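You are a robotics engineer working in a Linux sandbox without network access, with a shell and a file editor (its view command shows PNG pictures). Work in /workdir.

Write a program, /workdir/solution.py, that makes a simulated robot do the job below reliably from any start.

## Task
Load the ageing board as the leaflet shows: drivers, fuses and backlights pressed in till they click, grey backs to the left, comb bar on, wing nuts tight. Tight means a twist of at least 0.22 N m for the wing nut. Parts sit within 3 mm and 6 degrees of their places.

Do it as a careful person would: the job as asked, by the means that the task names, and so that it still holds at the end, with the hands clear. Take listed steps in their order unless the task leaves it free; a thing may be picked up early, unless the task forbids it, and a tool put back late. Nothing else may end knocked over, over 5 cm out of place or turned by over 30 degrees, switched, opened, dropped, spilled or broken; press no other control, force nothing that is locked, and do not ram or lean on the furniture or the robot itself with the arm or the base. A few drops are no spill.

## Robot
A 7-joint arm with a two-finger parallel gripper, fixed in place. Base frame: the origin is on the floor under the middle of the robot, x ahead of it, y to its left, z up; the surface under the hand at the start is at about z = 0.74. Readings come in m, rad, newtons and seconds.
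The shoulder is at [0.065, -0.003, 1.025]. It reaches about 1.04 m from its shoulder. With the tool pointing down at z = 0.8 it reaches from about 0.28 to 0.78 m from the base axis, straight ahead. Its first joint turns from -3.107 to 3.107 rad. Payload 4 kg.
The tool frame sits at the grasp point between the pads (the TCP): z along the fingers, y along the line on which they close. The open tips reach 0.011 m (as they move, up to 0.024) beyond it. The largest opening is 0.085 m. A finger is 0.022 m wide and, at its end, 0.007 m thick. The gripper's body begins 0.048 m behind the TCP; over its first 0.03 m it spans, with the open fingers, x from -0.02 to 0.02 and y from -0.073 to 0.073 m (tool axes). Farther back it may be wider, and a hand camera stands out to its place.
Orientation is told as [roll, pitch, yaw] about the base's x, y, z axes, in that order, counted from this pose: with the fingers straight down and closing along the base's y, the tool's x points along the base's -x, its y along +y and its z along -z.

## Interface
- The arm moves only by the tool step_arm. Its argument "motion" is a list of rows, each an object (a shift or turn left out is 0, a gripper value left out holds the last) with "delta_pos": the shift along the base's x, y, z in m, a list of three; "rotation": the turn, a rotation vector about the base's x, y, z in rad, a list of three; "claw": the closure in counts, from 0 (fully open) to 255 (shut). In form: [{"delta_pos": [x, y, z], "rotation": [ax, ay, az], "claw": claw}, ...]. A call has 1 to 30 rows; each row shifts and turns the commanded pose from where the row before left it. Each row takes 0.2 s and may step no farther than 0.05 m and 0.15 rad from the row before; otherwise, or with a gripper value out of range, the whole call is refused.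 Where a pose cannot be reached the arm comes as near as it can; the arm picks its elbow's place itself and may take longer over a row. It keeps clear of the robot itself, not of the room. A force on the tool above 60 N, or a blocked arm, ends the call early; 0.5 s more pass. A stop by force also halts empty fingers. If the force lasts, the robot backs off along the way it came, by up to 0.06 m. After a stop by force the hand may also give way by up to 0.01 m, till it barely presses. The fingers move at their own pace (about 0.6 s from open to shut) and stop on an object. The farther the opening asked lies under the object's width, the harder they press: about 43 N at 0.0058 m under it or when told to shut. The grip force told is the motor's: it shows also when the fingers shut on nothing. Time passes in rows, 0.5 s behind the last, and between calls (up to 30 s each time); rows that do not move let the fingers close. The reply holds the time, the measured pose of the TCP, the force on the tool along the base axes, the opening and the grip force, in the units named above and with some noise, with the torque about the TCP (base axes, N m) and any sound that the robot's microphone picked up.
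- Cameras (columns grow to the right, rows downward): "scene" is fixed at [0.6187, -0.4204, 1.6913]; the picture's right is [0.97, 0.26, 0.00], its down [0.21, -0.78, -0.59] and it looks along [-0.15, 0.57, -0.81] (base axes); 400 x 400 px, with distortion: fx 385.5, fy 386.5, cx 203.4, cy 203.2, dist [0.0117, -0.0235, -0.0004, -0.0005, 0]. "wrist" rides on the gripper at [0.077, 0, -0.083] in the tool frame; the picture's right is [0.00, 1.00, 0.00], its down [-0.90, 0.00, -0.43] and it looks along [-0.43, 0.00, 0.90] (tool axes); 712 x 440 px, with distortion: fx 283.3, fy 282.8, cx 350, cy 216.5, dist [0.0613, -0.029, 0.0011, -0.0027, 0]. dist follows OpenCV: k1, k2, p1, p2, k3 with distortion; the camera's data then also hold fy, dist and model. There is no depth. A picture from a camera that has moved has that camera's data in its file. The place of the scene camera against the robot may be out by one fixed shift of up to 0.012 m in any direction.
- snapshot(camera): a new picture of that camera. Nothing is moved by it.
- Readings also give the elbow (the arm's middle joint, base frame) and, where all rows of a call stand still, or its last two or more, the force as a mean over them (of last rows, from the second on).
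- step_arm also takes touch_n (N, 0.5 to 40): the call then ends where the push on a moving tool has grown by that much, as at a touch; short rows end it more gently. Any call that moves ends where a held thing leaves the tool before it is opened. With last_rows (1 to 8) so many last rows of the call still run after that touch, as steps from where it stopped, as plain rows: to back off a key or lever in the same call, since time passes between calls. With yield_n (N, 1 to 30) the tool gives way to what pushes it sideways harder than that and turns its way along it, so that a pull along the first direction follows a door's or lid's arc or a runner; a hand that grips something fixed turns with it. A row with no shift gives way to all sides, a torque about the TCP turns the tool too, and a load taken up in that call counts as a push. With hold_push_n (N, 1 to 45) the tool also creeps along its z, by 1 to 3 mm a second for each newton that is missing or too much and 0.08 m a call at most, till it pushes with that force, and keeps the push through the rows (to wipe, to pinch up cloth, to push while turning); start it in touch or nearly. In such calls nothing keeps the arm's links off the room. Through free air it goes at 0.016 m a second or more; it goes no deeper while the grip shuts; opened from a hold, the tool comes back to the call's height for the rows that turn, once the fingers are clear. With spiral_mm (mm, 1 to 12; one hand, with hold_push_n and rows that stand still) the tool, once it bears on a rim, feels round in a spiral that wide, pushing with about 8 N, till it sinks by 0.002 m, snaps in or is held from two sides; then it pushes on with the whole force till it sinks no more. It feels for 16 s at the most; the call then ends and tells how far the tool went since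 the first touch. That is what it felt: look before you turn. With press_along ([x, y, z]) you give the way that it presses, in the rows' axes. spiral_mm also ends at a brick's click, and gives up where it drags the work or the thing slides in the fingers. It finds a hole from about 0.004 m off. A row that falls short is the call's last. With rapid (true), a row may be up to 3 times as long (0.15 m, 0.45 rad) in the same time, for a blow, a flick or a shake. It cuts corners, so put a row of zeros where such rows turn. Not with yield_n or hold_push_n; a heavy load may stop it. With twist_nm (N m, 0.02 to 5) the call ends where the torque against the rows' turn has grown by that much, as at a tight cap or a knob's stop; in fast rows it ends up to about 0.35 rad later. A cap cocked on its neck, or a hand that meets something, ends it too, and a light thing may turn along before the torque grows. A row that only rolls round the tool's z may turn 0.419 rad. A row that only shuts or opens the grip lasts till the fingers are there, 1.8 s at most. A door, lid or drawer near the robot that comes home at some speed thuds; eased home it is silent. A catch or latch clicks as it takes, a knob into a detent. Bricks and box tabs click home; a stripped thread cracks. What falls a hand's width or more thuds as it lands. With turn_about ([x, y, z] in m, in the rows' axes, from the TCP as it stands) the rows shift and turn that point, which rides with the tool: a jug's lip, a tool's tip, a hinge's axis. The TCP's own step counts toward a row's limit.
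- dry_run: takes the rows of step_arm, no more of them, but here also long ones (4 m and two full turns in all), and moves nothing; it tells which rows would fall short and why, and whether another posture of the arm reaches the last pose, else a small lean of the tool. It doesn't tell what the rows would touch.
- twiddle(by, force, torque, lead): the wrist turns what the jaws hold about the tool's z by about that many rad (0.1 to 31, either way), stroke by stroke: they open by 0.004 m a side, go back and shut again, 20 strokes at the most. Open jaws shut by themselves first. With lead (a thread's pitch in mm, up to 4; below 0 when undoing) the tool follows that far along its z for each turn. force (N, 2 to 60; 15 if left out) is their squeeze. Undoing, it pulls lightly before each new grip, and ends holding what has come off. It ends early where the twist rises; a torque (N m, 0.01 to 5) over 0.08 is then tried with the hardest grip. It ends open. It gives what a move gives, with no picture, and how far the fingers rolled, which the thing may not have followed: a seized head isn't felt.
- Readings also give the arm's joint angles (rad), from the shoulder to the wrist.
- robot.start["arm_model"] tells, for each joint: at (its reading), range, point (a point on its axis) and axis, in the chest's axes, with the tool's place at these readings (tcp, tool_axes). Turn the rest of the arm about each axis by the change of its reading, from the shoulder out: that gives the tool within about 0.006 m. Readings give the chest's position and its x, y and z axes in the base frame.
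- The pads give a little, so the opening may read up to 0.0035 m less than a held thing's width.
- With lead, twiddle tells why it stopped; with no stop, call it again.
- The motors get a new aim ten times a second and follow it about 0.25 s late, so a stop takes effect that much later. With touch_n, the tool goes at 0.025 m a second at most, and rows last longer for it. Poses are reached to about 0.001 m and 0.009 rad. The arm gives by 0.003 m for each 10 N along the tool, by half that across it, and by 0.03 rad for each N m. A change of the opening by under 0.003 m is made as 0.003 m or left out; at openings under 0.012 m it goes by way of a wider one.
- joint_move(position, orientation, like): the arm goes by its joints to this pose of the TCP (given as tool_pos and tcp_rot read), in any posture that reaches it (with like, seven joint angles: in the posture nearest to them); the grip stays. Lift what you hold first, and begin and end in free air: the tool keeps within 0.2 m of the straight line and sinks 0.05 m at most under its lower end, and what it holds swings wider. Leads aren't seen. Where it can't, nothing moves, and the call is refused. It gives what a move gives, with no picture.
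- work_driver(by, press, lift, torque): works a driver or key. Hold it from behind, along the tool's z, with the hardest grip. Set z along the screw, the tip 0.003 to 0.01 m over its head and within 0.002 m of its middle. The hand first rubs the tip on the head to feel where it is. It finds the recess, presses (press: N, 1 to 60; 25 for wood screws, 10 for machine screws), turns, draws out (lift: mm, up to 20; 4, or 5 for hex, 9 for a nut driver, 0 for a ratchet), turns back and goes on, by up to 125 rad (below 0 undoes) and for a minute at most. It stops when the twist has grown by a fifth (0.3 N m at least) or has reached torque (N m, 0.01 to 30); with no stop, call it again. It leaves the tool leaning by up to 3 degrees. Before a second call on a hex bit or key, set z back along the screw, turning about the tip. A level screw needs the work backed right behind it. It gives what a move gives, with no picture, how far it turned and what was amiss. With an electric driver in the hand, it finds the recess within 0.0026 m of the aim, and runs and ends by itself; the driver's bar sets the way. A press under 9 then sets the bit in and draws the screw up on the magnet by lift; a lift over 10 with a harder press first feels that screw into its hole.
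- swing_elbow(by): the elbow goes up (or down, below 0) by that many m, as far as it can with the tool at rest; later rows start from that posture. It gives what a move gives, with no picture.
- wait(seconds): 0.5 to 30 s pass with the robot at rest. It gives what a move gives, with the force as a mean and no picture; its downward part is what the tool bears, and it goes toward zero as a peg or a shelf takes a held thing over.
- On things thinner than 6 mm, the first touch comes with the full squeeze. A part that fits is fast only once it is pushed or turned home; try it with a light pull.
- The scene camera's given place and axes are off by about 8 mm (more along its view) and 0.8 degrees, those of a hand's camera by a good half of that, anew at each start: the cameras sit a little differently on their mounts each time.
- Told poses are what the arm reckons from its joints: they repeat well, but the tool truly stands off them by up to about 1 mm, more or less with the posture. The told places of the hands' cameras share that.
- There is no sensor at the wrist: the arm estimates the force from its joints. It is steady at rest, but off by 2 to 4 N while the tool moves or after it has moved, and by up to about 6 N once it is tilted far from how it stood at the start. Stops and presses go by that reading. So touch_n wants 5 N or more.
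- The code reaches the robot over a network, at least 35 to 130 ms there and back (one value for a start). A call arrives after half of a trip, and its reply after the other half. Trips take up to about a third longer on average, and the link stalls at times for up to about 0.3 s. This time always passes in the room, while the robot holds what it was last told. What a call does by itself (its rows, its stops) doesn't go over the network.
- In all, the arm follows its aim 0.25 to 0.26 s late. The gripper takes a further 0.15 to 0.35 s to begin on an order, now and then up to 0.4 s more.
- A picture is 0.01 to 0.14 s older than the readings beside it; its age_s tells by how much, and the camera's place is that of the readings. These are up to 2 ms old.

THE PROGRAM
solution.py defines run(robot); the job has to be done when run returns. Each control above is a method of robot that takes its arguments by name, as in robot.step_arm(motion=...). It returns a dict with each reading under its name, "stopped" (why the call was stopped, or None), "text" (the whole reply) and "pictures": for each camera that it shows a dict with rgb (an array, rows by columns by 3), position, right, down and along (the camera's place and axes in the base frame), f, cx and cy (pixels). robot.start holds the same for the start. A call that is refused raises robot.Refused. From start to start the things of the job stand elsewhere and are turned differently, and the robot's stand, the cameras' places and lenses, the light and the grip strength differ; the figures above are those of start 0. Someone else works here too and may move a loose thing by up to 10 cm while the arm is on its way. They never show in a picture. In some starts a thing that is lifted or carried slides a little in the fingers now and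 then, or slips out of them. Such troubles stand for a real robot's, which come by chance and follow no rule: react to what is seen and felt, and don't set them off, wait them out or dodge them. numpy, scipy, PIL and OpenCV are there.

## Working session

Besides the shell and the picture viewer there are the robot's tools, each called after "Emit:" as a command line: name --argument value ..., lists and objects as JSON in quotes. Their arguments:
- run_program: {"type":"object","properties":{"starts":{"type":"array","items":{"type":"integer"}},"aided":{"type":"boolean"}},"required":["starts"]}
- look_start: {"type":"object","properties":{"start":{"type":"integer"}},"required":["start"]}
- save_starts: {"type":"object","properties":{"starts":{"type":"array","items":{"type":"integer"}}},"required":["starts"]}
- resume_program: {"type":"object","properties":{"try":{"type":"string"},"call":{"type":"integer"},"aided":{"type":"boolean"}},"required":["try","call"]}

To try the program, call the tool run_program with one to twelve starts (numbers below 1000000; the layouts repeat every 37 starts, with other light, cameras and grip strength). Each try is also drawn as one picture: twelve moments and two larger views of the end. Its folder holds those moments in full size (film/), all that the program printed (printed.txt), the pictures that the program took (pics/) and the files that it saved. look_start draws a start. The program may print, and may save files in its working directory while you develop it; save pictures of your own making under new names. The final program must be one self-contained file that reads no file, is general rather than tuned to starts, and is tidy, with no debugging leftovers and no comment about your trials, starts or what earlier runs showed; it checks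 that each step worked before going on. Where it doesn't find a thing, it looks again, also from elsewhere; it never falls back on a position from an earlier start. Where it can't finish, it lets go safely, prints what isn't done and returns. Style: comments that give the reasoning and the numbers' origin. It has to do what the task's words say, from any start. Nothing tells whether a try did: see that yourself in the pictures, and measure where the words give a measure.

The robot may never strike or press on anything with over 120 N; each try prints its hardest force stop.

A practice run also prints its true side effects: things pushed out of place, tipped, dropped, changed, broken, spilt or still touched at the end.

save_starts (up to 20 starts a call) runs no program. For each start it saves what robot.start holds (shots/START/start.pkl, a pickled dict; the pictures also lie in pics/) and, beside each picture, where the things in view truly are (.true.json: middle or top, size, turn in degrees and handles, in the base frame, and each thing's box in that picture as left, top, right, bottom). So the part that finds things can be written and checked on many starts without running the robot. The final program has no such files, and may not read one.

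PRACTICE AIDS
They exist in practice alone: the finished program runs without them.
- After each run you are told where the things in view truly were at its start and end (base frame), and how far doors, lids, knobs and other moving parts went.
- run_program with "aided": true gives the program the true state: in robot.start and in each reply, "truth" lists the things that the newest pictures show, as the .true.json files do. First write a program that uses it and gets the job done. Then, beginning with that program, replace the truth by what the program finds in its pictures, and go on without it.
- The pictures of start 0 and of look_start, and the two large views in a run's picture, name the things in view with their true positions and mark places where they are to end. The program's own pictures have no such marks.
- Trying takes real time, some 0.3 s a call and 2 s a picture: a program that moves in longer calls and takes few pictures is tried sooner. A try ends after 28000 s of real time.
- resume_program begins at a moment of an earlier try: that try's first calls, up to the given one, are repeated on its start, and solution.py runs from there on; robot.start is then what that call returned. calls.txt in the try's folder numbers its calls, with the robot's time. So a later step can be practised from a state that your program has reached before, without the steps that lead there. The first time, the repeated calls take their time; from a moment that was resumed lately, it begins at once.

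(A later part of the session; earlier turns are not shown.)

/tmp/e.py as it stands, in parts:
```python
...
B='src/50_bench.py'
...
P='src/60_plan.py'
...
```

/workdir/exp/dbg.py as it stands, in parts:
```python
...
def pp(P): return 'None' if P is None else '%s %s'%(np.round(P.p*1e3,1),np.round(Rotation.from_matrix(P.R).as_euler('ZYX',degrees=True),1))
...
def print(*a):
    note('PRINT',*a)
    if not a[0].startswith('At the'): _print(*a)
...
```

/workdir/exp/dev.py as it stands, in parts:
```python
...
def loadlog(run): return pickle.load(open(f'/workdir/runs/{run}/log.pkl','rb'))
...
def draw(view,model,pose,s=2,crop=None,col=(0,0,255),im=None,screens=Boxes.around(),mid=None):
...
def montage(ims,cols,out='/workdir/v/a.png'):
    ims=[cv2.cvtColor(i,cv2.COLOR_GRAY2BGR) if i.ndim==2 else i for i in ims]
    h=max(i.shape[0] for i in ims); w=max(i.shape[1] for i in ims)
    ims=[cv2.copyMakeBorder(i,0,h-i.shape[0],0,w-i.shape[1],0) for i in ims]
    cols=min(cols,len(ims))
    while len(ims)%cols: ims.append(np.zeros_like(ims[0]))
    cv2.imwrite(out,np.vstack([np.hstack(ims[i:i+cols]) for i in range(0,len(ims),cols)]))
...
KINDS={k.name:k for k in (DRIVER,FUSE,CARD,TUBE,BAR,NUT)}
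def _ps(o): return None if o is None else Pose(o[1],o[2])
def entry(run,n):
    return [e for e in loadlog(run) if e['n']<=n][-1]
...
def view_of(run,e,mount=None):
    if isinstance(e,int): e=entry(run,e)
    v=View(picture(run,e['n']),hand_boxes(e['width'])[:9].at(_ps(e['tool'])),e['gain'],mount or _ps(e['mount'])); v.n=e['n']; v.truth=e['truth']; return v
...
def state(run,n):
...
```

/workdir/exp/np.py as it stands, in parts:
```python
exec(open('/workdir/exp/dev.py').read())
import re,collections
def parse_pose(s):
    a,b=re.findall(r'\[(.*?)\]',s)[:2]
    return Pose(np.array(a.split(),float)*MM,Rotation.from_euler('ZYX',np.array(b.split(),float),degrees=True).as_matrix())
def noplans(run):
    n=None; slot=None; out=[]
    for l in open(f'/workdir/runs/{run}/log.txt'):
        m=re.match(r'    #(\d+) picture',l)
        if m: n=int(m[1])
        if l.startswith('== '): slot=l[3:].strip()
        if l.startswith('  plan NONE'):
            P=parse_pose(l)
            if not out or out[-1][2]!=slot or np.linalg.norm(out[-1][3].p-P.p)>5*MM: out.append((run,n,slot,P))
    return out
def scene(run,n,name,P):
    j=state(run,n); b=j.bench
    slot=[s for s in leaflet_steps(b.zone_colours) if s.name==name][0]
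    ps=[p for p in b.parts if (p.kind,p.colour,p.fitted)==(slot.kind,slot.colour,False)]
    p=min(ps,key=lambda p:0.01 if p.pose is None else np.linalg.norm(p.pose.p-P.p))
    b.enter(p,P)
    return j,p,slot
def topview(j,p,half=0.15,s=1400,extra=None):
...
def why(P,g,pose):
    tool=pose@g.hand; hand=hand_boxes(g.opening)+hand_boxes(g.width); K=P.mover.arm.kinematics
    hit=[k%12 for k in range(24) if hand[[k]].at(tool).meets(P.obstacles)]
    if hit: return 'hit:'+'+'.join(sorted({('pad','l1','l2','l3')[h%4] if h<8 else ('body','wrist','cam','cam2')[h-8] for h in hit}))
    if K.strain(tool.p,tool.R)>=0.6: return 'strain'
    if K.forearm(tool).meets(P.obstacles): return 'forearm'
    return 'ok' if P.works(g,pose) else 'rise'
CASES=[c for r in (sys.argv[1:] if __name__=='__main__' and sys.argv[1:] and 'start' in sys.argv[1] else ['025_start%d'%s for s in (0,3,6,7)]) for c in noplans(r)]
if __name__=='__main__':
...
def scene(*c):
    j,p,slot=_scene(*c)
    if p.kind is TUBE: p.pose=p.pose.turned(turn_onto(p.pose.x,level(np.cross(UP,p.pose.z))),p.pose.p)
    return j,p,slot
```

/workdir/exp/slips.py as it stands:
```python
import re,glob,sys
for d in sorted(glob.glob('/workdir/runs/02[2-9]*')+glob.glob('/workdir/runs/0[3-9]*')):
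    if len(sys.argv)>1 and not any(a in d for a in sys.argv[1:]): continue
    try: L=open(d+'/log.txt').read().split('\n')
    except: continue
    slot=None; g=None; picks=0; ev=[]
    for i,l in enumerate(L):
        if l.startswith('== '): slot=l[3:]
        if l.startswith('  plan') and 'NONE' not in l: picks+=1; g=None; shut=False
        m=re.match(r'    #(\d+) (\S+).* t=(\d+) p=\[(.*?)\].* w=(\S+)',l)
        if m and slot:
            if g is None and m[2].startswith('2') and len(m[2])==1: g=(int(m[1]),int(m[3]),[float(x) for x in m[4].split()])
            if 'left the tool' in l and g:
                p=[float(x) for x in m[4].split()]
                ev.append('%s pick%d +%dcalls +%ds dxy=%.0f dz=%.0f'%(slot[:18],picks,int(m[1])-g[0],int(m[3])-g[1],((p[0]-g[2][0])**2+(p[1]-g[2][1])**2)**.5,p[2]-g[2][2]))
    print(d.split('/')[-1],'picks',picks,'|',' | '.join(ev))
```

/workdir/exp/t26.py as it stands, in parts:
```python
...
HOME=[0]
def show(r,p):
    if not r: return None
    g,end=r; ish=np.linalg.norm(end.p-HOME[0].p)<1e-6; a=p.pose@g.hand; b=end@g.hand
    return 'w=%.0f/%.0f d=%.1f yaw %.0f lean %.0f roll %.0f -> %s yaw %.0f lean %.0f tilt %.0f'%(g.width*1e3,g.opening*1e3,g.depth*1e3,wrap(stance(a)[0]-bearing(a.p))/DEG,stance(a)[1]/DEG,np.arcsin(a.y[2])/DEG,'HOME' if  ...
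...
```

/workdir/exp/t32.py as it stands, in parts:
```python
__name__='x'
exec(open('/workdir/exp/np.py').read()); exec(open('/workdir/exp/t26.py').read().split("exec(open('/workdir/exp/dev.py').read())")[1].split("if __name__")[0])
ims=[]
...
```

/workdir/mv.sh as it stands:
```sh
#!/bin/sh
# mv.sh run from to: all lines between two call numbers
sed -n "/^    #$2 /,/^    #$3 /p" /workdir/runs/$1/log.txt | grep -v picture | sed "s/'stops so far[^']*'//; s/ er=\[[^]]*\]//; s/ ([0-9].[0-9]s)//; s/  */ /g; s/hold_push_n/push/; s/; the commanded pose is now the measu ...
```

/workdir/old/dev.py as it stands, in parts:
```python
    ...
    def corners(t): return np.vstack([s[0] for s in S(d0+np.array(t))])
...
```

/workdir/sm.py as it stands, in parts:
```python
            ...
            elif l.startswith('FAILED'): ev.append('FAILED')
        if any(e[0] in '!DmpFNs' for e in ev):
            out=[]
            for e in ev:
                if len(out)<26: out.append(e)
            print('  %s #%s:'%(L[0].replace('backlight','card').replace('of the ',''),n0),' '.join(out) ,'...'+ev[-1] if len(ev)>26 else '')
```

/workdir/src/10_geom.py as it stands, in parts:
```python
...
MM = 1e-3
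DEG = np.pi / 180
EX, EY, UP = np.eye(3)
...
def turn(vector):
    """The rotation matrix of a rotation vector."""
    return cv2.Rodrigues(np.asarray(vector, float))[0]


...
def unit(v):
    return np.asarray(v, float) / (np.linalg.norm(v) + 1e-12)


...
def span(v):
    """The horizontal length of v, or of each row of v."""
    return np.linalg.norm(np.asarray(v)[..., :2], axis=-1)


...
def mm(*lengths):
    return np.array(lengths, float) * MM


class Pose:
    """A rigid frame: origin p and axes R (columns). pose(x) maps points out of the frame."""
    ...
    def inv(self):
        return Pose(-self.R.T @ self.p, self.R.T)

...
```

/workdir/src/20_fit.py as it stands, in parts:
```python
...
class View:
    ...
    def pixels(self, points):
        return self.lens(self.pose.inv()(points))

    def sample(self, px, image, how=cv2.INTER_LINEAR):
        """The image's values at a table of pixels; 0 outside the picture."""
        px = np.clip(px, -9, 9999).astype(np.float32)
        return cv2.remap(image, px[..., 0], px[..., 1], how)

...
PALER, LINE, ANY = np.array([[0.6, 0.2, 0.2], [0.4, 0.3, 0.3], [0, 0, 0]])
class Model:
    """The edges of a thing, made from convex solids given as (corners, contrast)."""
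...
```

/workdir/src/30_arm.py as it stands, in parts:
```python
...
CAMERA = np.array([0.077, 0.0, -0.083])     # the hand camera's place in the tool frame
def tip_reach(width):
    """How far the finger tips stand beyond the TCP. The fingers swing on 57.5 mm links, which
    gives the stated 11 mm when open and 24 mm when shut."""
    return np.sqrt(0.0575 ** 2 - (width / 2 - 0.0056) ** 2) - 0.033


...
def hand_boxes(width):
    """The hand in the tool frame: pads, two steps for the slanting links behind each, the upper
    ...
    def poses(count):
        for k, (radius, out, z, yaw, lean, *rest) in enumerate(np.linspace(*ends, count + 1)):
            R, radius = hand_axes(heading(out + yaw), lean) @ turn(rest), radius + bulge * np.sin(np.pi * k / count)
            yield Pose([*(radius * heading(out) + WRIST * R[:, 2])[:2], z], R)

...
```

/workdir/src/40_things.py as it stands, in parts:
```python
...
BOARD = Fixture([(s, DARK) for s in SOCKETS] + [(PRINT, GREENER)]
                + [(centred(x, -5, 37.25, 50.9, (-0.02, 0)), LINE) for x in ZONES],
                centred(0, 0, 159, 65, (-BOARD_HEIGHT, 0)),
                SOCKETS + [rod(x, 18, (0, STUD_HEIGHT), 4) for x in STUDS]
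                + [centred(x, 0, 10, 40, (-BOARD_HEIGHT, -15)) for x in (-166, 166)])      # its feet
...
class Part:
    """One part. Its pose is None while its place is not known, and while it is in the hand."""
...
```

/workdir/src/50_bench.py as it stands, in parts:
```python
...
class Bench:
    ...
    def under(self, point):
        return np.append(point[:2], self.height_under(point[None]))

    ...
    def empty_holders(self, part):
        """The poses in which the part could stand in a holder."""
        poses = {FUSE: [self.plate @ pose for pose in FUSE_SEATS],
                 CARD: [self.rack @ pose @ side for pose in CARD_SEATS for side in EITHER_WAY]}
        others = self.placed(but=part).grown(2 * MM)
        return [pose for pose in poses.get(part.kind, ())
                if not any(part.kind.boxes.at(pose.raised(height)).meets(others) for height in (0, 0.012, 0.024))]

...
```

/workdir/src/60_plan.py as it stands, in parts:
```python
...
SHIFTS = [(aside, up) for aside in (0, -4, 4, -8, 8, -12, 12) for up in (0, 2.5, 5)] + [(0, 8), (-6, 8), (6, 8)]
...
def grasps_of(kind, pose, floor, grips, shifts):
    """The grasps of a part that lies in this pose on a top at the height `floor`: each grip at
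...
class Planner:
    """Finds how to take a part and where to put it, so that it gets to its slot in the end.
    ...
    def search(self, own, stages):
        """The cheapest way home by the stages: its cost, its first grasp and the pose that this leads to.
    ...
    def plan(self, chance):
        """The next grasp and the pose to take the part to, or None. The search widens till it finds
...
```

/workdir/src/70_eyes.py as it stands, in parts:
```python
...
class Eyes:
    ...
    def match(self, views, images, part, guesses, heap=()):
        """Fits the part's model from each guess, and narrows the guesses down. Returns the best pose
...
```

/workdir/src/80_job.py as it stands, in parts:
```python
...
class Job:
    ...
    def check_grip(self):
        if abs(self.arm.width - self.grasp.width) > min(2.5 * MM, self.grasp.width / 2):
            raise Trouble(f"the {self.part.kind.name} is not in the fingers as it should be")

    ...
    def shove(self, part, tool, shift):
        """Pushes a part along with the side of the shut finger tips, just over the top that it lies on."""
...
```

```bash
cd /workdir; sed -i "s/^        if any(e\[0\] in '!DmpFNs' for e in ev):/        if any(e[0] in '!mpFNsS' for e in ev) or sum(e[0]=='x' for e in ev)>1+sum(e[0]=='(' for e in ev):/" sm.py; sed -i 's/len(out)<26/len(out)<22/; s/len(ev)>26/len(ev)>22/' sm.py; python sm.py 029 | sed 's/is not in the fingers as i/grip/g; s/ DROPj//; s/x0\./x./g' | cut -c1-400
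```

```text
## 029_start12 t 4389 unwinds 0 forcestops 1 
  right wing nut #86: (w38 d6.0 25>-37s) x.76 (w38 d5.0 -0>-0H) !is not where it was#109 x x x.42 x.44 x.55 x.34 x.39 x.43 x.40 x.43 x x.33 x.47 x.42 x x.44 FAILED 
  right wing nut #422: x x.89 (w37 d2.7 -30>45s) !grip#449 x.86 NOPLAN SHOVE x x.84 NOPLAN SHOVE x x.74 (w16 d6.0 0>-0H) 
  right wing nut #544: x.88 NOPLAN SHOVE x.81 NOPLAN SHOVE x.81 (w37 d2.5 -40>23s) !grip#584 x x.83 NOPLAN SHOVE x.88 (w37 d3.6 -0>63s) !grip#622 x.78 (w38 d5.0 0>-0H) 
  right wing nut #647: x.92 NOPLAN SHOVE x.85 NOPLAN SHOVE x.80 (w38 d5.2 5>36s) x.87 (w37 d3.7 -0>63s) !grip#728 x x.82 NOPLAN SHOVE x.87 (w37 d3.5 -5>-5s) !grip#784 x x.85 (w38 d6.3 5>-27s) x.89 ...DROPj
  right wing nut #867: x x.83 (w37 d3.2 -5>59s) !grip#885 x x.83 (w38 d6.1 5>-27s) x.85 (w38 d4.5 55>-39s) x.74 (w38 d5.0 -0>-0H) 
  right wing nut #964: x x.42 x.50 x x.45 x.82 NOPLAN SHOVE x.80 (w38 d5.0 10>42s) x.84 (w37 d2.5 40>-36s) slip#1109 x x.90 (w38 d6.3 -0>-31s) x.83 (w38 d3.2 -35>58s) x.75 (w38 d5.0 0>-0H) 
  right wing nut #1208: x x.47 x.87 (w38 d1.6 0r-17>-0s) !grip#1241 x.83 (w38 d6.1 5>-27s) x.86 (w37 d2.3 40>-36s) !grip#1280 x.73 (w38 d5.0 -0>-0H) 
  fuse green zone #1323: x.78 (w19 d3.7 0>7s) !something keeps the finger#1332 x.72 (w19 d4.4 -0>0s) !something keeps the finger#1343 x.77 (w19 d3.2 -10>-10s) !something keeps the finger#1355 x.76 (w19 d4.4 0>-0s) x.80 (w19 d3.1 55>-35s) (w5 d10.0 -0>0H) 
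  fuse green zone #1567: x.76 NOPLAN SHOVE x.78 (w20 d2.3 -0>-0s) !grip#1614 x.76 (w20 d2.3 -0>0s) !grip#1634 x.80 (w20 d2.3 -0>0s) !grip#1655 x.76 NOPLAN SHOVE x.78 (w20 d2.1 5>5s) !grip#1698 x.73 (w20 d2.3 0>0s) slip#1722 x.82 ...FAILED
  white card 2 #1828: x.90 (w38 d2.1 -10r-9>-9s) !grip#1850 x.82 (w38 d1.5 55>-35s) (w3 d10.9 -0>-0H) 
  white card 2 #1977: x.92 NOPLAN SHOVE x.91 (w38 d2.1 5>5s) x.91 (w38 d2.0 5>5s) x.84 (w38 d1.5 55>-35s) (w3 d10.9 -0>-0H) !is not where it was#2066 x.90 (w38 d3.7 -15>10s) x.86 (w38 d1.5 50>-40s) (w3 d10.9 -0>-0H) 
## 029_start15 t 4875 unwinds 0 forcestops 1 
  right wing nut #86: (w38 d3.8 -5>57s) x.72 (w38 d10.7 -0>-0H) !is not where it was#109 x x.74 (w38 d10.7 0>-0H) 
  right wing nut #230: x.87 NOPLAN SHOVE x.81 (w37 d3.6 0>0s) !grip#260 x.82 (w37 d3.7 0>0s) !grip#281 x.83 (w38 d1.6 -27r-21>22s) x.76 (w38 d10.7 0>-0H) 
  right wing nut #336: x.83 (w38 d5.8 5>-26s) slip#360 x.82 (w38 d5.6 -5>27s) x.86 (w38 d4.1 -40>54s) x.78 (w38 d9.1 -0>-0H) 
  right wing nut #440: x.82 (w37 d3.5 -0>-0s) x.85 (w37 d3.7 -0>-0s) x.88 (w37 d3.8 -0>-0s) x.85 (w37 d4.0 -0>-0s) x.83 (w37 d3.8 0>0s) x.84 (w37 d3.8 0>0s) x.85 (w37 d4.0 -0>-0s) x.83 (w37 d3.6 -0>-0s) x.86 (w37 d3.7 -0>-0s) x.87 (w37 d3.6 -0>-0s) x.85 (w37 d3.3 -0>-0s) ...DROPj
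  right wing nut #738: x.83 (w38 d5.5 -5>27s) x.86 (w38 d4.5 -40>53s) x.80 (w38 d10.7 0>-0H) slip#804 x x.74 (w38 d2.6 -10>-8s) x.88 (w38 d4.3 -40>53s) x.79 (w38 d10.7 -0>-0H) 
  right wing nut #885: x x.36 x.36 x x.42 x x.42 x.40 x.57 x.45 x.49 x.50 x x x.51 x FAILED 
  right wing nut #1159: NOPLAN SHOVE x.80 NOPLAN SHOVE x.81 NOPLAN SHOVE x.85 NOPLAN noshove x.84 NOPLAN noshove x.82 NOPLAN noshove x.84 NOPLAN noshove x.84 NOPLAN ...FAILED
  fuse green zone #1311: x.85 (w20 d2.3 0>-0s) !grip#1321 x.81 (w19 d4.1 5>5s) x.78 (w19 d3.0 50>-40s) (w5 d8.5 -10>-10H) 
  fuse green zone #1390: x.81 (w19 d2.9 45>-45s) (w5 d9.2 -5>-5H) !is not where it was#1419 x.81 (w19 d3.7 10>10s) x.76 (w19 d3.0 50>-40s) slip#1463 x.72 (w19 d3.7 10>10s) x.74 (w19 d3.0 50>-40s) (w5 d9.2 -5>-5H) 
  fuse green zone #1533: x.83 (w19 d4.3 0>5s) !there is no clear way for #1545 x.75 (w19 d4.0 5>5s) x.78 (w19 d3.0 50>-40s) (w5 d8.5 -10>-10H) 
  fuse green zone #1619: x.78 (w19 d4.0 -5>-5s) x.78 (w19 d3.0 45>-45s) (w5 d9.2 -5>-5H) !is not where it was#1672 x.82 (w19 d4.4 0>0s) x.75 (w19 d3.0 50>-40s) (w5 d8.6 -10>-10H) 
  white card 2 #1960: x.94 NOPLAN SHOVE x.87 NOPLAN SHOVE x.94 NOPLAN SHOVE x.95 NOPLAN SHOVE x.94 NOPLAN SHOVE x.92 NOPLAN SHOVE x.94 NOPLAN SHOVE x.94 ...DROPj
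  white card 2 #2224: x x.95 (w3 d11.0 -15>-15s) slip#2245 x.89 (w38 d6.2 60>-30H) 
  white card 2 #2278: x.85 (w38 d4.0 15>11s) !faces the other way#2295 x.91 (w38 d3.6 20>16s) x.84 (w38 d1.5 55>-35s) (w3 d10.9 -0>-0H) !is not where it was#2354 x.93 (w38 d7.5 -10>-10s) x.88 (w38 d2.4 -0>-0s) x.88 (w38 d1.5 50>-40s) (w3 d10.9 -5>-5H) 
  green driver #2495: x.90 (w24 d8.2 -15>-15s) !something keeps the finger#2505 x.89 (w24 d7.2 -5>-5s) !something keeps the finger#2517 x.92 (w24 d7.2 -5>-5s) !something keeps the finger#2530 x.91 (w24 d8.2 -15>-15s) !something keeps the finger#2542 x.88 (w24 d8.2 -15>-15s) !something keeps the finger#2554 x.92 (w24 d7.2 -5>-5s) SHOVE x.91 (w30 d5.7 10>10s) x.91 (w24 d9.6 65>-25H) ...DROPj
## 029_start4 t 5411 unwinds 0 forcestops 0 
  right wing nut #178: x x.75 NOPLAN SHOVE x x.84 NOPLAN SHOVE x x.85 NOPLAN SHOVE x.85 (w38 d5.3 10>-21s) x.86 (w37 d2.4 -40>23s) slip#267 x.71 (w38 d10.7 0>-0H) 
  right wing nut #292: x x.78 NOPLAN SHOVE x.34 x.42 x x x.82 NOPLAN SHOVE x.80 (w37 d2.5 -5>-5s) !grip#396 x.83 NOPLAN SHOVE x.88 NOPLAN SHOVE x.79 NOPLAN ...FAILED
  right wing nut #748: (w38 d6.1 -35>27s) !is not where it was#750 x x.83 NOPLAN SHOVE x.83 NOPLAN SHOVE x.84 NOPLAN SHOVE x.84 NOPLAN SHOVE x.84 NOPLAN SHOVE x.85 NOPLAN SHOVE x.79 ...FAILED
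  fuse green zone #1298: x.72 (w5 d5.3 -20>-20s) x.78 NOPLAN SHOVE x.81 (w5 d5.2 -25>-25s) x.81 (w5 d9.0 65>-25H) slip#1380 x.82 (w5 d9.0 65>-25H) 
  fuse green zone #1469: x.83 NOPLAN SHOVE x.71 (w19 d1.9 0>0s) slip#1505 x.84 (w19 d4.0 -5>-5s) x.75 (w19 d3.0 55>-35s) (w5 d8.5 -10>-10H) 
  fuse green zone #1570: x.77 NOPLAN noshove x.81 NOPLAN noshove x.83 NOPLAN noshove x.82 NOPLAN noshove x.83 NOPLAN noshove x.80 NOPLAN noshove x.81 NOPLAN noshove x.85 ...FAILED
  white card 2 #1676: x.90 NOPLAN SHOVE x.81 NOPLAN SHOVE x.92 NOPLAN SHOVE x.80 NOPLAN SHOVE x.87 NOPLAN SHOVE x.84 NOPLAN SHOVE x.93 NOPLAN SHOVE x.86 ...FAILED
  white card 2 #2228: x.87 NOPLAN SHOVE x.86 NOPLAN SHOVE x.86 NOPLAN SHOVE x.87 NOPLAN SHOVE x.89 NOPLAN SHOVE x.89 NOPLAN SHOVE x.88 NOPLAN SHOVE x.87 ...FAILED
  right spacer tube #2461: x.83 x.76 x x.43 x x.34 x.45 x.41 x.51 x x x x.45 x.57 x.43 x FAILED 
```

```bash
cd /workdir && cat > exp/t35.py <<'E'
# t35.py run:n ... : the picture n with the best match after it, and a top view
__name__='x'
exec(open('/workdir/exp/np.py').read())
ims=[]
for a in sys.argv[1:]:
    run,n=a.split(':'); run=run.replace('s','_start'); n=int(n)
    t=open(f'/workdir/runs/{run}/log.txt').read()
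    ms=[(int(m[1]),float(m[3]),m[2],m[4]) for m in re.finditer(r'  match #(\d+) \w+ (.*?) g=.* score (\S+) (.*)',t) if int(m[1])>=n]
    n,s,name,ps=max([m for m in ms if m[0]==ms[0][0]],key=lambda m:m[1]); P=parse_pose(ps); kind=KINDS[name]
    ns=[e['n'] for e in loadlog(run) if e['n']>=n]; j=state(run,ns[1]); p=Part(kind,'white',P)
    print(a,n,name,s,pp(P),'r=%.2f'%span(P.p))
    im=topview(j,p,0.1,1100); cv2.putText(im,a,(5,20),0,0.5,(0,0,255),1); ims.append(im)
    ims.append(draw(view_of(run,ns[1]),kind.model,P,s=2 if kind.radius<0.03 else 1,crop=110,mid=kind.middle))
montage(ims,6)
E
python exp/t35.py 029s12:110 029s15:886 029s15:1240 029s4:180 029s4:600 029s4:900 029s12:1600 029s4:1580 029s4:1800 029s4:2400 029s4:2480 029s15:2000 029s15:2496 029s12:1324 029s15:460
```

```text
029s12:110 112 wing nut 0.23 [461.2  87.9 749.7] [150.9  -4.6  99.5] r=0.47
029s15:886 888 wing nut 0.19 [393.1 427.5 742.3] [-162.6    2.9   27.4] r=0.58
029s15:1240 1245 wing nut 0.84 [774.7 150.8 751.5] [82.2 17.7 89.7] r=0.79
029s4:180 185 wing nut 0.75 [310.5 203.3 747.5] [ 53.1 -17.2  90. ] r=0.37
029s4:600 609 wing nut 0.8 [497.7 146.2 748. ] [-44.   -8.3 -90.7] r=0.52
029s4:900 913 wing nut 0.86 [450.2 140.8 747.6] [-87.6  17.4  90.4] r=0.47
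029s12:1600 1622 fuse 0.76 [354.4 405.4 741.9] [123.6   0.   90. ] r=0.54
029s4:1580 1581 fuse 0.81 [530.  399.3 752.8] [ 171.3   -2.7 -122.6] r=0.66
029s4:1800 1812 backlight 0.96 [264.5 450.3 746. ] [-46.8   0.  -90. ] r=0.52
029s4:2400 2400 backlight 0.84 [363.1 494.6 744.8] [133.9 -10.3 -90.3] r=0.61
029s4:2480 2483 backlight 0.76 [352.3 410.2 768.3] [ 41.4 -18.6  90. ] r=0.54
029s15:2000 2013 backlight 0.95 [552.2 407.9 741.1] [-135.4    2.3   83.5] r=0.69
029s15:2496 2496 driver 0.9 [446.6 200.5 746.4] [-127.1    0.    90. ] r=0.49
029s12:1324 1324 fuse 0.78 [480.8 242.2 740.5] [-165.2    2.2  -83.4] r=0.54
029s15:460 467 wing nut 0.85 [470.3 220.7 747.4] [-88.1  17.5  89.8] r=0.52
```

View /workdir/v/a.png

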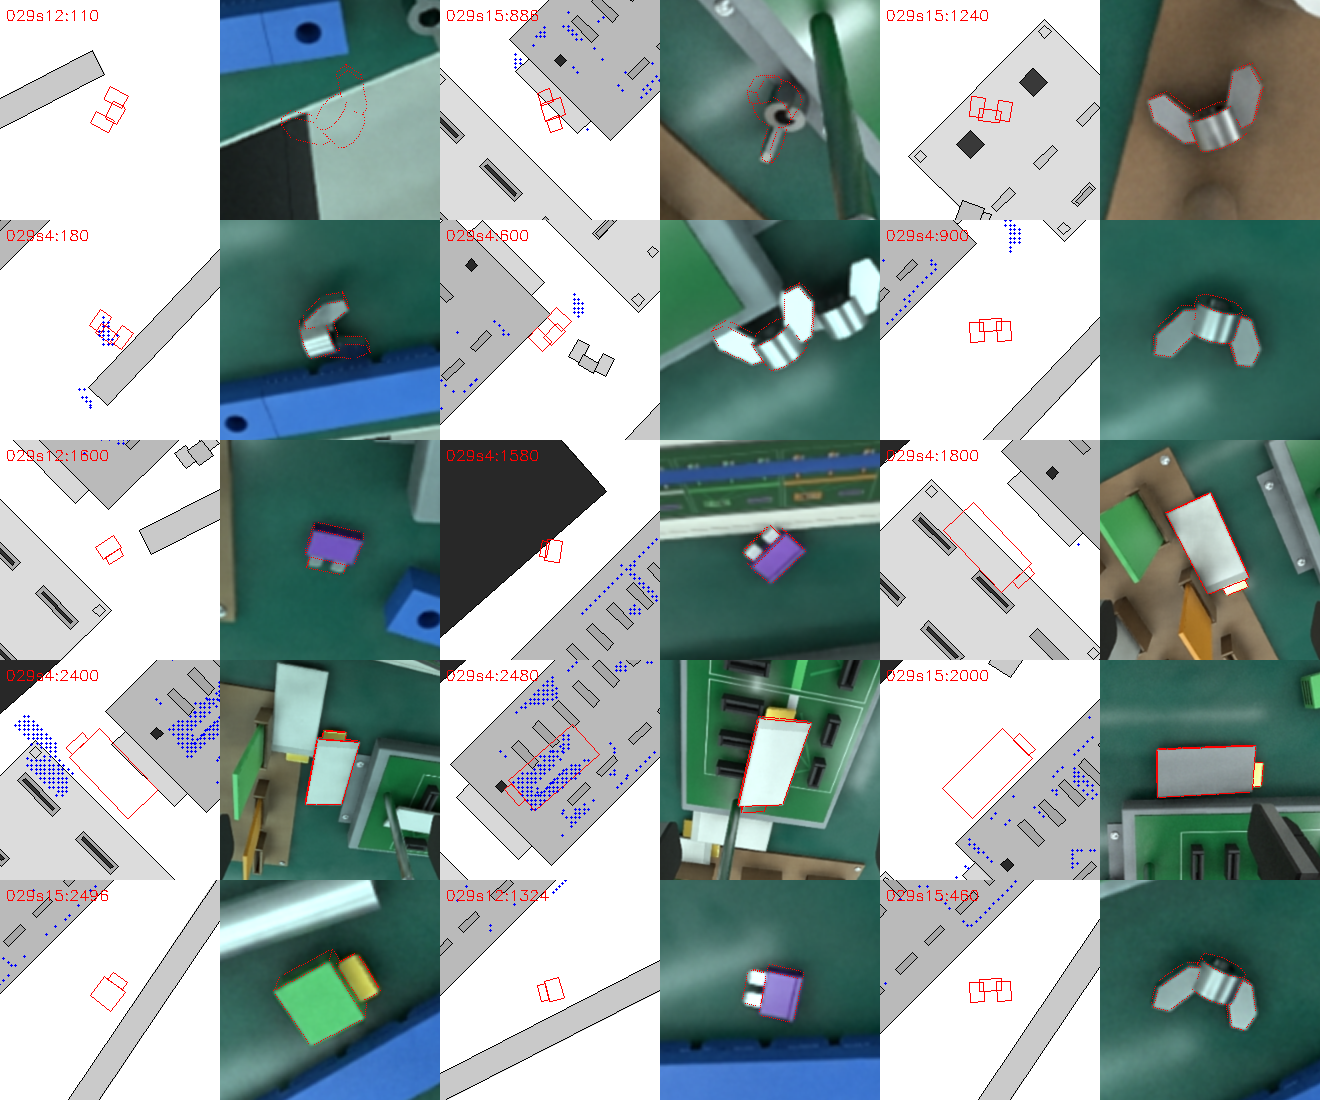

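```bash
cd /workdir && cat > exp/t36.py <<'E'
# t36.py run:n ... : why there is no plan (first NOPLAN at or after picture n)
__name__='x'
exec(open('/workdir/exp/np.py').read()); exec(open('/workdir/exp/t26.py').read().split("exec(open('/workdir/exp/dev.py').read())")[1].split("if __name__")[0])
def case(a):
    run,n=a.split(':'); run=run.replace('s','_start'); n=int(n); k=None
    for l in open(f'/workdir/runs/{run}/log.txt'):
        m=re.match(r'    #(\d+) picture',l)
        if m: k=int(m[1])
        if l.startswith('== '): slot=l[3:].strip()
        if l.startswith('  ENTER') and k>=n: break
    ns=[e['n'] for e in loadlog(run) if e['n']>=k]
    return scene(run,k,slot,parse_pose(l))
if 'quiet' not in globals():
  for a in sys.argv[1:]:
    j,p,slot=case(a); b=j.bench; HOME[0]=b.board@slot.pose; P=Planner(j.mover,p,HOME[0])
    G=list(grasps_of(p.kind,p.pose,b.under(p.middle)[2],p.kind.grips+p.kind.spare_grips,SHIFTS))
    d=P.shove()
    print(a,p.kind.name,pp(p.pose),'spots',len(P.spots),'holders',len(b.empty_holders(p)),len(G),collections.Counter(why(P,g,p.pose) for g in G).most_common(5),show(P.plan(0),p),d and (d[1]*1e3).round())
E
python exp/slips.py 022 023 025 027 028 2>&1 | tail -25 | cut -c1-150; python exp/t36.py 029s4:900 029s12:1570 029s4:1580 029s4:1800 029s4:2400 029s15:2000 029s15:460
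```

```text
022_start0 picks 8 | 
022_start1 picks 27 | 
022_start2 picks 0 | 
022_start22 picks 13 | orange driver pick5 +4calls +14s dxy=1025 dz=39 | fuse of the green  pick8 +1calls +2s dxy=0 dz=40
022_start5 picks 5 | green driver pick5 +4calls +8s dxy=367 dz=180
022_start6 picks 4 | green driver pick4 +3calls +5s dxy=84 dz=79
023_start0 picks 24 | 
023_start2 picks 49 | white backlight 3 pick20 +2calls +2s dxy=2 dz=0 | white backlight 3 pick21 +1calls +1s dxy=1 dz=0 | green backlight 2 pick23 +1c
023_start22 picks 27 | orange driver pick6 +3calls +6s dxy=115 dz=175
023_start3 picks 42 | 
023_start5 picks 32 | white driver pick1 +3calls +10s dxy=768 dz=123 | fuse of the orange pick11 +3calls +5s dxy=169 dz=108
023_start6 picks 25 | green backlight 3 pick16 +1calls +1s dxy=1 dz=40 | left wing nut pick24 +1calls +1s dxy=1 dz=40
023_start7 picks 45 | green driver pick4 +2calls +7s dxy=22 dz=34
023_start8 picks 27 | white driver pick1 +3calls +9s dxy=562 dz=124 | green driver pick4 +4calls +12s dxy=836 dz=121
025_start0 picks 39 | 
025_start3 picks 88 | orange driver pick7 +3calls +5s dxy=97 dz=174 | fuse of the green  pick15 +13calls +23s dxy=430 dz=34 | fuse of the orange pick2
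025_start6 picks 51 | fuse of the green  pick11 +10calls +22s dxy=804 dz=37 | white backlight 1 pick21 +1calls +2s dxy=0 dz=35
025_start7 picks 37 | green driver pick6 +4calls +9s dxy=365 dz=175 | orange driver pick10 +5calls +13s dxy=421 dz=188 | white backlight 2 pick16 +1ca
027_start3 picks 10 | fuse of the green  pick10 +2calls +4s dxy=198 dz=37
028_start3 picks 25 | left wing nut pick19 +3calls +5s dxy=105 dz=43
029s4:900 wing nut [450.2 140.8 747.6] [-87.6  17.4  90.4] spots 7 holders 0 640 [('hit:pad', 366), ('strain', 67), ('hit:l3+pad', 57), ('ok', 29), ('hit:body+l1+l2+l3+pad+wrist', 21)] w=37/47 d=3.4 yaw -15 lean -0 roll -0 -> stage yaw -15 lean -0 tilt 90 [50.  0.  0.]
029s12:1570 fuse [385.9 384.1 740. ] [-93.5  -0.2 -82.5] spots 7 holders 1 332 [('hit:l1+pad', 253), ('hit:body+l1+l2+l3+pad+wrist', 27), ('hit:body+l1+l2+pad', 12), ('hit:l1+l2+pad', 9), ('hit:body+l1+l2+l3+pad', 9)] None [-25.  43.   0.]
029s4:1580 fuse [530.  399.3 752.8] [ 171.3   -2.7 -122.6] spots 7 holders 1 776 [('hit:body+l1+l2+l3+pad+wrist', 206), ('hit:body+cam+cam2+l1+l2+l3+pad+wrist', 146), ('hit:body+l1+l2+l3+pad', 89), ('hit:body+cam+l1+l2+l3+pad', 57), ('hit:body+l2+l3+pad', 57)] None None
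029s4:1800 backlight [279.  463.2 746. ] [-45.3  -0.  -90. ] spots 7 holders 2 356 [('hit:body+l1+l2+l3+pad', 126), ('hit:body+cam+l1+l2+l3+pad', 115), ('hit:body+l1+l2+l3+pad+wrist', 44), ('hit:body+cam+l1+l2+l3+pad+wrist', 36), ('hit:body+cam+l1+l3+pad', 9)] None [-18. -18.   0.]
029s4:2400 backlight [363.1 494.6 744.8] [133.9 -10.3 -90.3] spots 7 holders 6 1919 [('hit:body+l1+l2+l3+pad+wrist', 610), ('hit:body+cam+l1+l2+l3+pad+wrist', 356), ('hit:body+l1+l3+pad+wrist', 166), ('hit:body+cam+l1+l2+l3+pad', 142), ('hit:body+l1+l2+pad+wrist', 122)] None None
029s15:2000 backlight [552.2 407.9 741.2] [-135.4    2.8   83.9] spots 7 holders 2 1821 [('hit:l1+pad', 579), ('hit:body+l1+pad', 353), ('hit:l1+l2+l3+pad', 171), ('hit:body+l1+l2+l3+pad+wrist', 117), ('hit:l1+l3+pad', 104)] None [-25.  43.   0.]
029s15:460 wing nut [470.3 220.7 747.4] [-88.1  17.5  89.8] spots 7 holders 0 653 [('hit:pad', 142), ('hit:l1+l2+pad', 89), ('hit:l2+pad', 68), ('hit:l1+l2+l3+pad', 63), ('strain', 58)] w=37/47 d=3.7 yaw -24 lean 0 roll -0 -> stage yaw -24 lean 0 tilt 90 [24. -6.  0.]
```

```bash
cd /workdir && cat > exp/t37.py <<'E'
# t37.py run:n:count ... : top view of a series of shoves
__name__='x'; quiet=1
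exec(open('/workdir/exp/t36.py').read())
ims=[]
for a in sys.argv[1:]:
    run,n,cnt=a.split(':'); j,p,slot=case(run+':'+n); run=run.replace('s','_start'); k=0; poses=[]; drags=[]
    for l in open(f'/workdir/runs/{run}/log.txt'):
        m=re.match(r'    #(\d+)',l)
        if m: k=int(m[1])
        if k<int(n): continue
        if l.startswith('== ') and poses: break
        if l.startswith('  ENTER') and len(poses)<int(cnt): poses.append(parse_pose(l))
        if l.startswith('  drag') and 'None' not in l and len(drags)<int(cnt)-1: drags.append((parse_pose(l),np.array(re.search(r'array\(\[(.*?)\]',l)[1].split(','),float)*MM))
    half,s=0.17,1300; im=topview(j,p,half,s); c=p.middle
    def px(q): return np.rint(np.column_stack([(c[1]-q[:,1]+half)*s,(c[0]-q[:,0]+half)*s])).astype(np.int32)
    for i,P in enumerate(poses):
        col=tuple(int(x) for x in cv2.applyColorMap(np.uint8([[i*255//len(poses)]]),cv2.COLORMAP_JET)[0,0])
        cv2.polylines(im,[cv2.convexHull(px(P(p.kind.corners)))],True,col,1); cv2.putText(im,str(i),tuple(map(int,px(P([p.kind.middle]))[0])),0,0.4,col,1)
        if i<len(drags):
            t=drags[i][0](UP*tip_reach(0)); q=px(np.array([t,t+drags[i][1]])); cv2.arrowedLine(im,tuple(map(int,q[0])),tuple(map(int,q[1])),col,2)
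    print(a,[tuple((P(p.kind.middle)*1e3).round().astype(int).tolist()) for P in poses]); ims.append(im)
montage(ims,3)
E
python exp/t37.py 029s15:1960:10 029s4:1676:8 029s4:2228:6
```

```text
029s15:1960:10 [(537, 422, 745), (523, 438, 746), (522, 438, 746), (522, 438, 746), (523, 438, 746), (522, 438, 746), (522, 438, 746), (522, 438, 746), (522, 438, 746), (523, 438, 746)]
029s4:1676:8 [(299, 474, 746), (314, 488, 746), (297, 477, 746), (308, 494, 746), (294, 479, 746), (308, 494, 746), (294, 479, 746), (309, 493, 746)]
029s4:2228:6 [(254, 414, 744), (290, 444, 744), (318, 473, 747), (331, 485, 747), (332, 481, 746), (333, 480, 746)]
```

View /workdir/v/a.png

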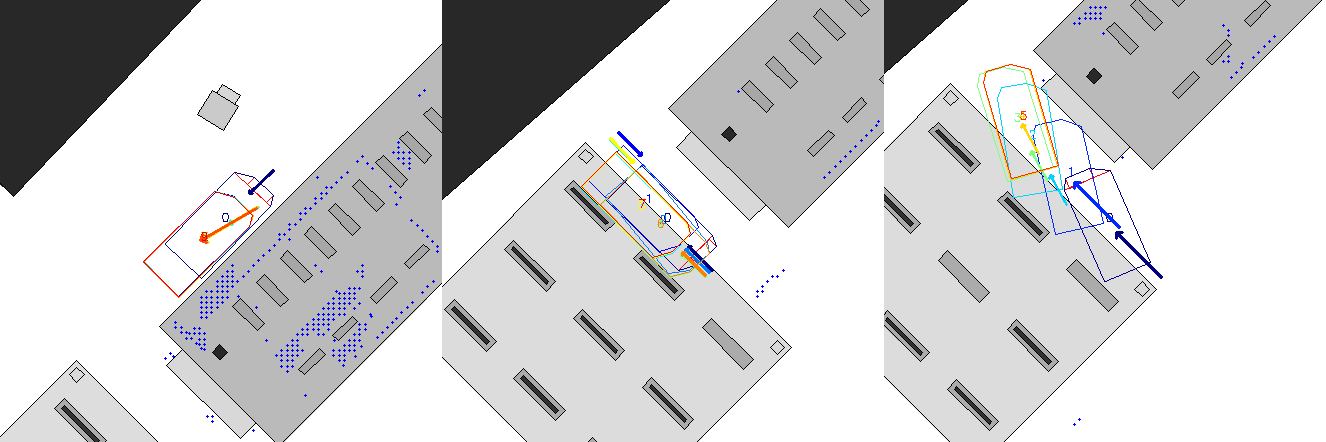

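```bash
cd /workdir && ./mv.sh 029_start15 1975 1992 170 | grep -v "examine\|ENTER"; python - <<'E'
exec(open('/workdir/exp/dev.py').read())
run='029_start15'; L=loadlog(run)[:20]; lf=_ps(entry(run,200)['fix'][3]); Pn=lf@Pose(mm(0,0,5),turn(EX*60*DEG))
x,y=np.meshgrid(np.linspace(-.211,.211,1100),np.linspace(.3,0,780)); pts=Pn(np.dstack([x,y,0*x]))
best=None
for e in loadlog(run)[::3]:
    t=_ps(e['tool']); cam=t(CAMERA); look=t.R@np.array([-0.43,0,0.9])
    c=Pn([0,.15,0]); d=c-cam; s=(unit(d)@look>0.75)*abs(unit(d)@Pn.z)/np.linalg.norm(d)
    if best is None or s>best[0]: best=(s,e)
v=view_of(run,best[1]); cv2.imwrite('v/a.png',cv2.resize(np.clip(v.sample(v.pixels(pts),v.rgb,cv2.INTER_CUBIC)[:,:,::-1],0,255).astype('u1'),None,fx=.7,fy=.7))
E
```

```text
 #1975 4 t=3639 p=[559. 399.4 763.9] e=[-2.2 2. 0.9] F=[-1.9 0.37 3.62] w=0.0 
 #1976 6 t=3641 p=[561.4 397.4 798.2] e=[ 2.4 -2. -0.7] F=[-1.04 1.58 -0.78] w=0.0 
 #1977 4 t=3642 p=[561.1 397.1 808.1] e=[-0.3 -0.3 -0.1] F=[-1.41 0.7 -1.04] w=0.0 
 #1978 8 t=3645 p=[503.9 306.1 825.2] e=[-0.5 0.4 0.7] F=[ 0.11 1.12 -0.58] w=85.1 
 #1979 4 t=3646 p=[504.1 305.9 814.8] e=[-0.3 0.2 0.3] F=[-0.03 0.63 -0.34] w=85.1 
 #1981 8 t=3648 p=[528.7 423.3 814.9] e=[ 0. -0.2 0.4] F=[-0.02 0.46 -0.84] w=85.1 
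 #1983 8 t=3651 p=[643.1 386.8 814.6] e=[-0. 0.3 0.1] F=[-1.33 0.36 -0.16] w=85.1 
 match #1980 white backlight g=1 n=0 score 0.87 [552.5 408. 741.5] [-135.3 1.9 84.1] TRUTH white plu d=[0.4 0.1 0.1] tilt 84/84 yaw 109.0
 plan NONE [552.5 408. 741.5] [-135.3 1.9 84.1]
 drag ('[547.6 394.6 769.5] [120. 0. 180.]', array([-25., 43., 0.]))
 #1985 4 t=3656 p=[643.1 386.4 824.2] e=[-0. -0.2 -0.3] F=[-1.91 0.12 0.22] w=85.1 
 #1986 7 t=3658 p=[547.9 394.6 801.6] e=[ 0.3 -0. 0.6] F=[-0.21 -0.85 -0.87] w=0.0 
 #1987 4 t=3659 p=[547.2 394.7 780.9] e=[-0.4 0.1 -0.1] F=[ 0.08 -1.21 -0.27] w=0.0 
 #1988 4{'touch_n': 7} t=3660 p=[547.7 394.9 777.8] e=[0.2 0.3 9.8] F=[ 0.1 -1. 1.4] w=0.0 ['touch']
 #1989 11{'touch_n': 15} t=3663 p=[522.5 437.1 777.3] e=[-0. -0.8 -0.5] F=[-0.7 -1.1 -0.1] w=0.0 
 #1990 4 t=3664 p=[523.9 435. 777.6] e=[-0.1 -0.3 -0.2] F=[-1.07 -0.41 0.14] w=0.0 
 #1991 6 t=3666 p=[523.9 434.9 812.8] e=[-0.1 -0.4 0. ] F=[ 0.09 0.37 -1.01] w=0.0 
 #1992 5 t=3668 p=[524. 435.2 893.2] e=[-0. -0. 0.4] F=[ 0.82 -0.3 0.7 ] w=0.0 
```

View /workdir/v/a.png

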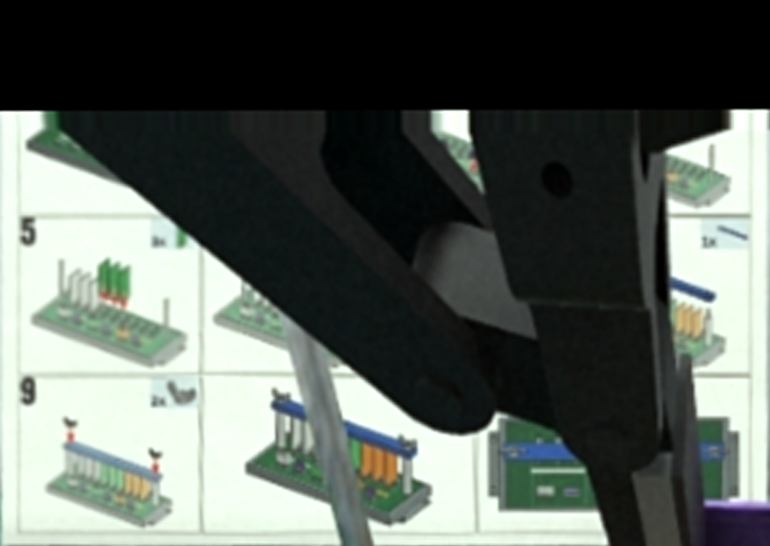

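```bash
cd /workdir && python - <<'E'
exec(open('/workdir/exp/dev.py').read())
run='029_start15'; ims=[]
j=state(run,1984); B=j.bench.board; M=Model([(c,ANY) for c in BOARD.base.corners()])
print(B.inv()(mm(547.7,394.9,753.8))*1e3)
for n in (1980,1982,1984):
    v=view_of(run,n); im=draw(v,M,B,s=2,crop=190,mid=B.inv()(mm(535,410,750))); ims.append(im)
montage(ims,3)
E
```

```text
[-41.767  77.02   -7.195]
```

View /workdir/v/a.png

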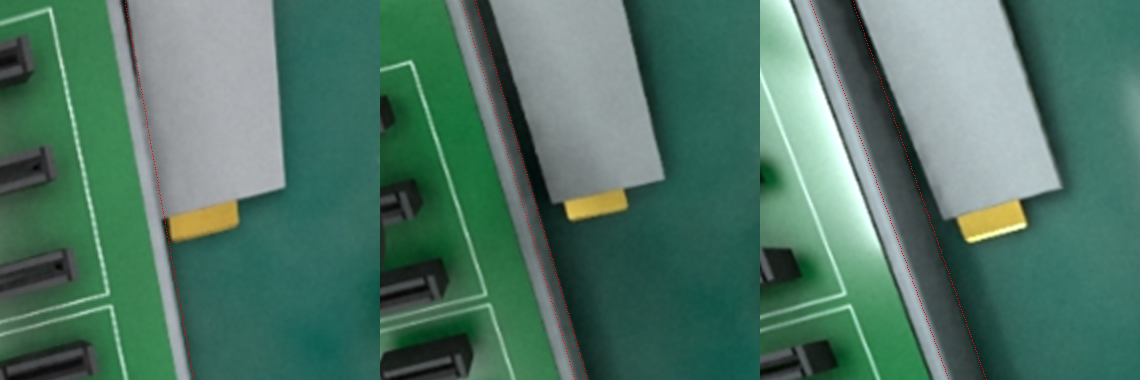

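```bash
cd /workdir && python - <<'E'
exec(open('/workdir/exp/dev.py').read())
run='029_start15'; ims=[]
# rectify the picture onto the fingers' front plane
es=[e for e in loadlog(run) if 0.012<e['width']<0.05]
sc=[]
for e in es[::6]:
    v=view_of(run,e); T=_ps(e['tool']); sc.append((v.sample(v.pixels(T(mm(*[(0,y,z) for y in (-50,50) for z in (10,20)])))[None],v.rgb).mean(),e['n']))
for _,n in sorted(sc)[-2:]:
    e=entry(run,n); v=view_of(run,e); T=_ps(e['tool']); w=e['width']; s=6
    y,z=np.meshgrid(np.arange(0,70,1/s),np.arange(-55,30,1/s))
    im=np.clip((v.sample(v.pixels(T(np.dstack([11+0*y,y,z])*MM)),v.rgb,cv2.INTER_CUBIC)[:,:,::-1].clip(0)/255)**0.6*300,0,255).astype('u1').copy()
    for c in hand_boxes(w)[4:9].corners():
        cv2.rectangle(im,(int(c[:,1].min()/MM*s),int((c[:,2].min()/MM+55)*s)),(int(c[:,1].max()/MM*s),int((c[:,2].max()/MM+55)*s)),(0,0,255),1)
    ims.append(im); print(n,w)
montage(ims,2)
E
```

```text
725 0.0474
2417 0.0381
```

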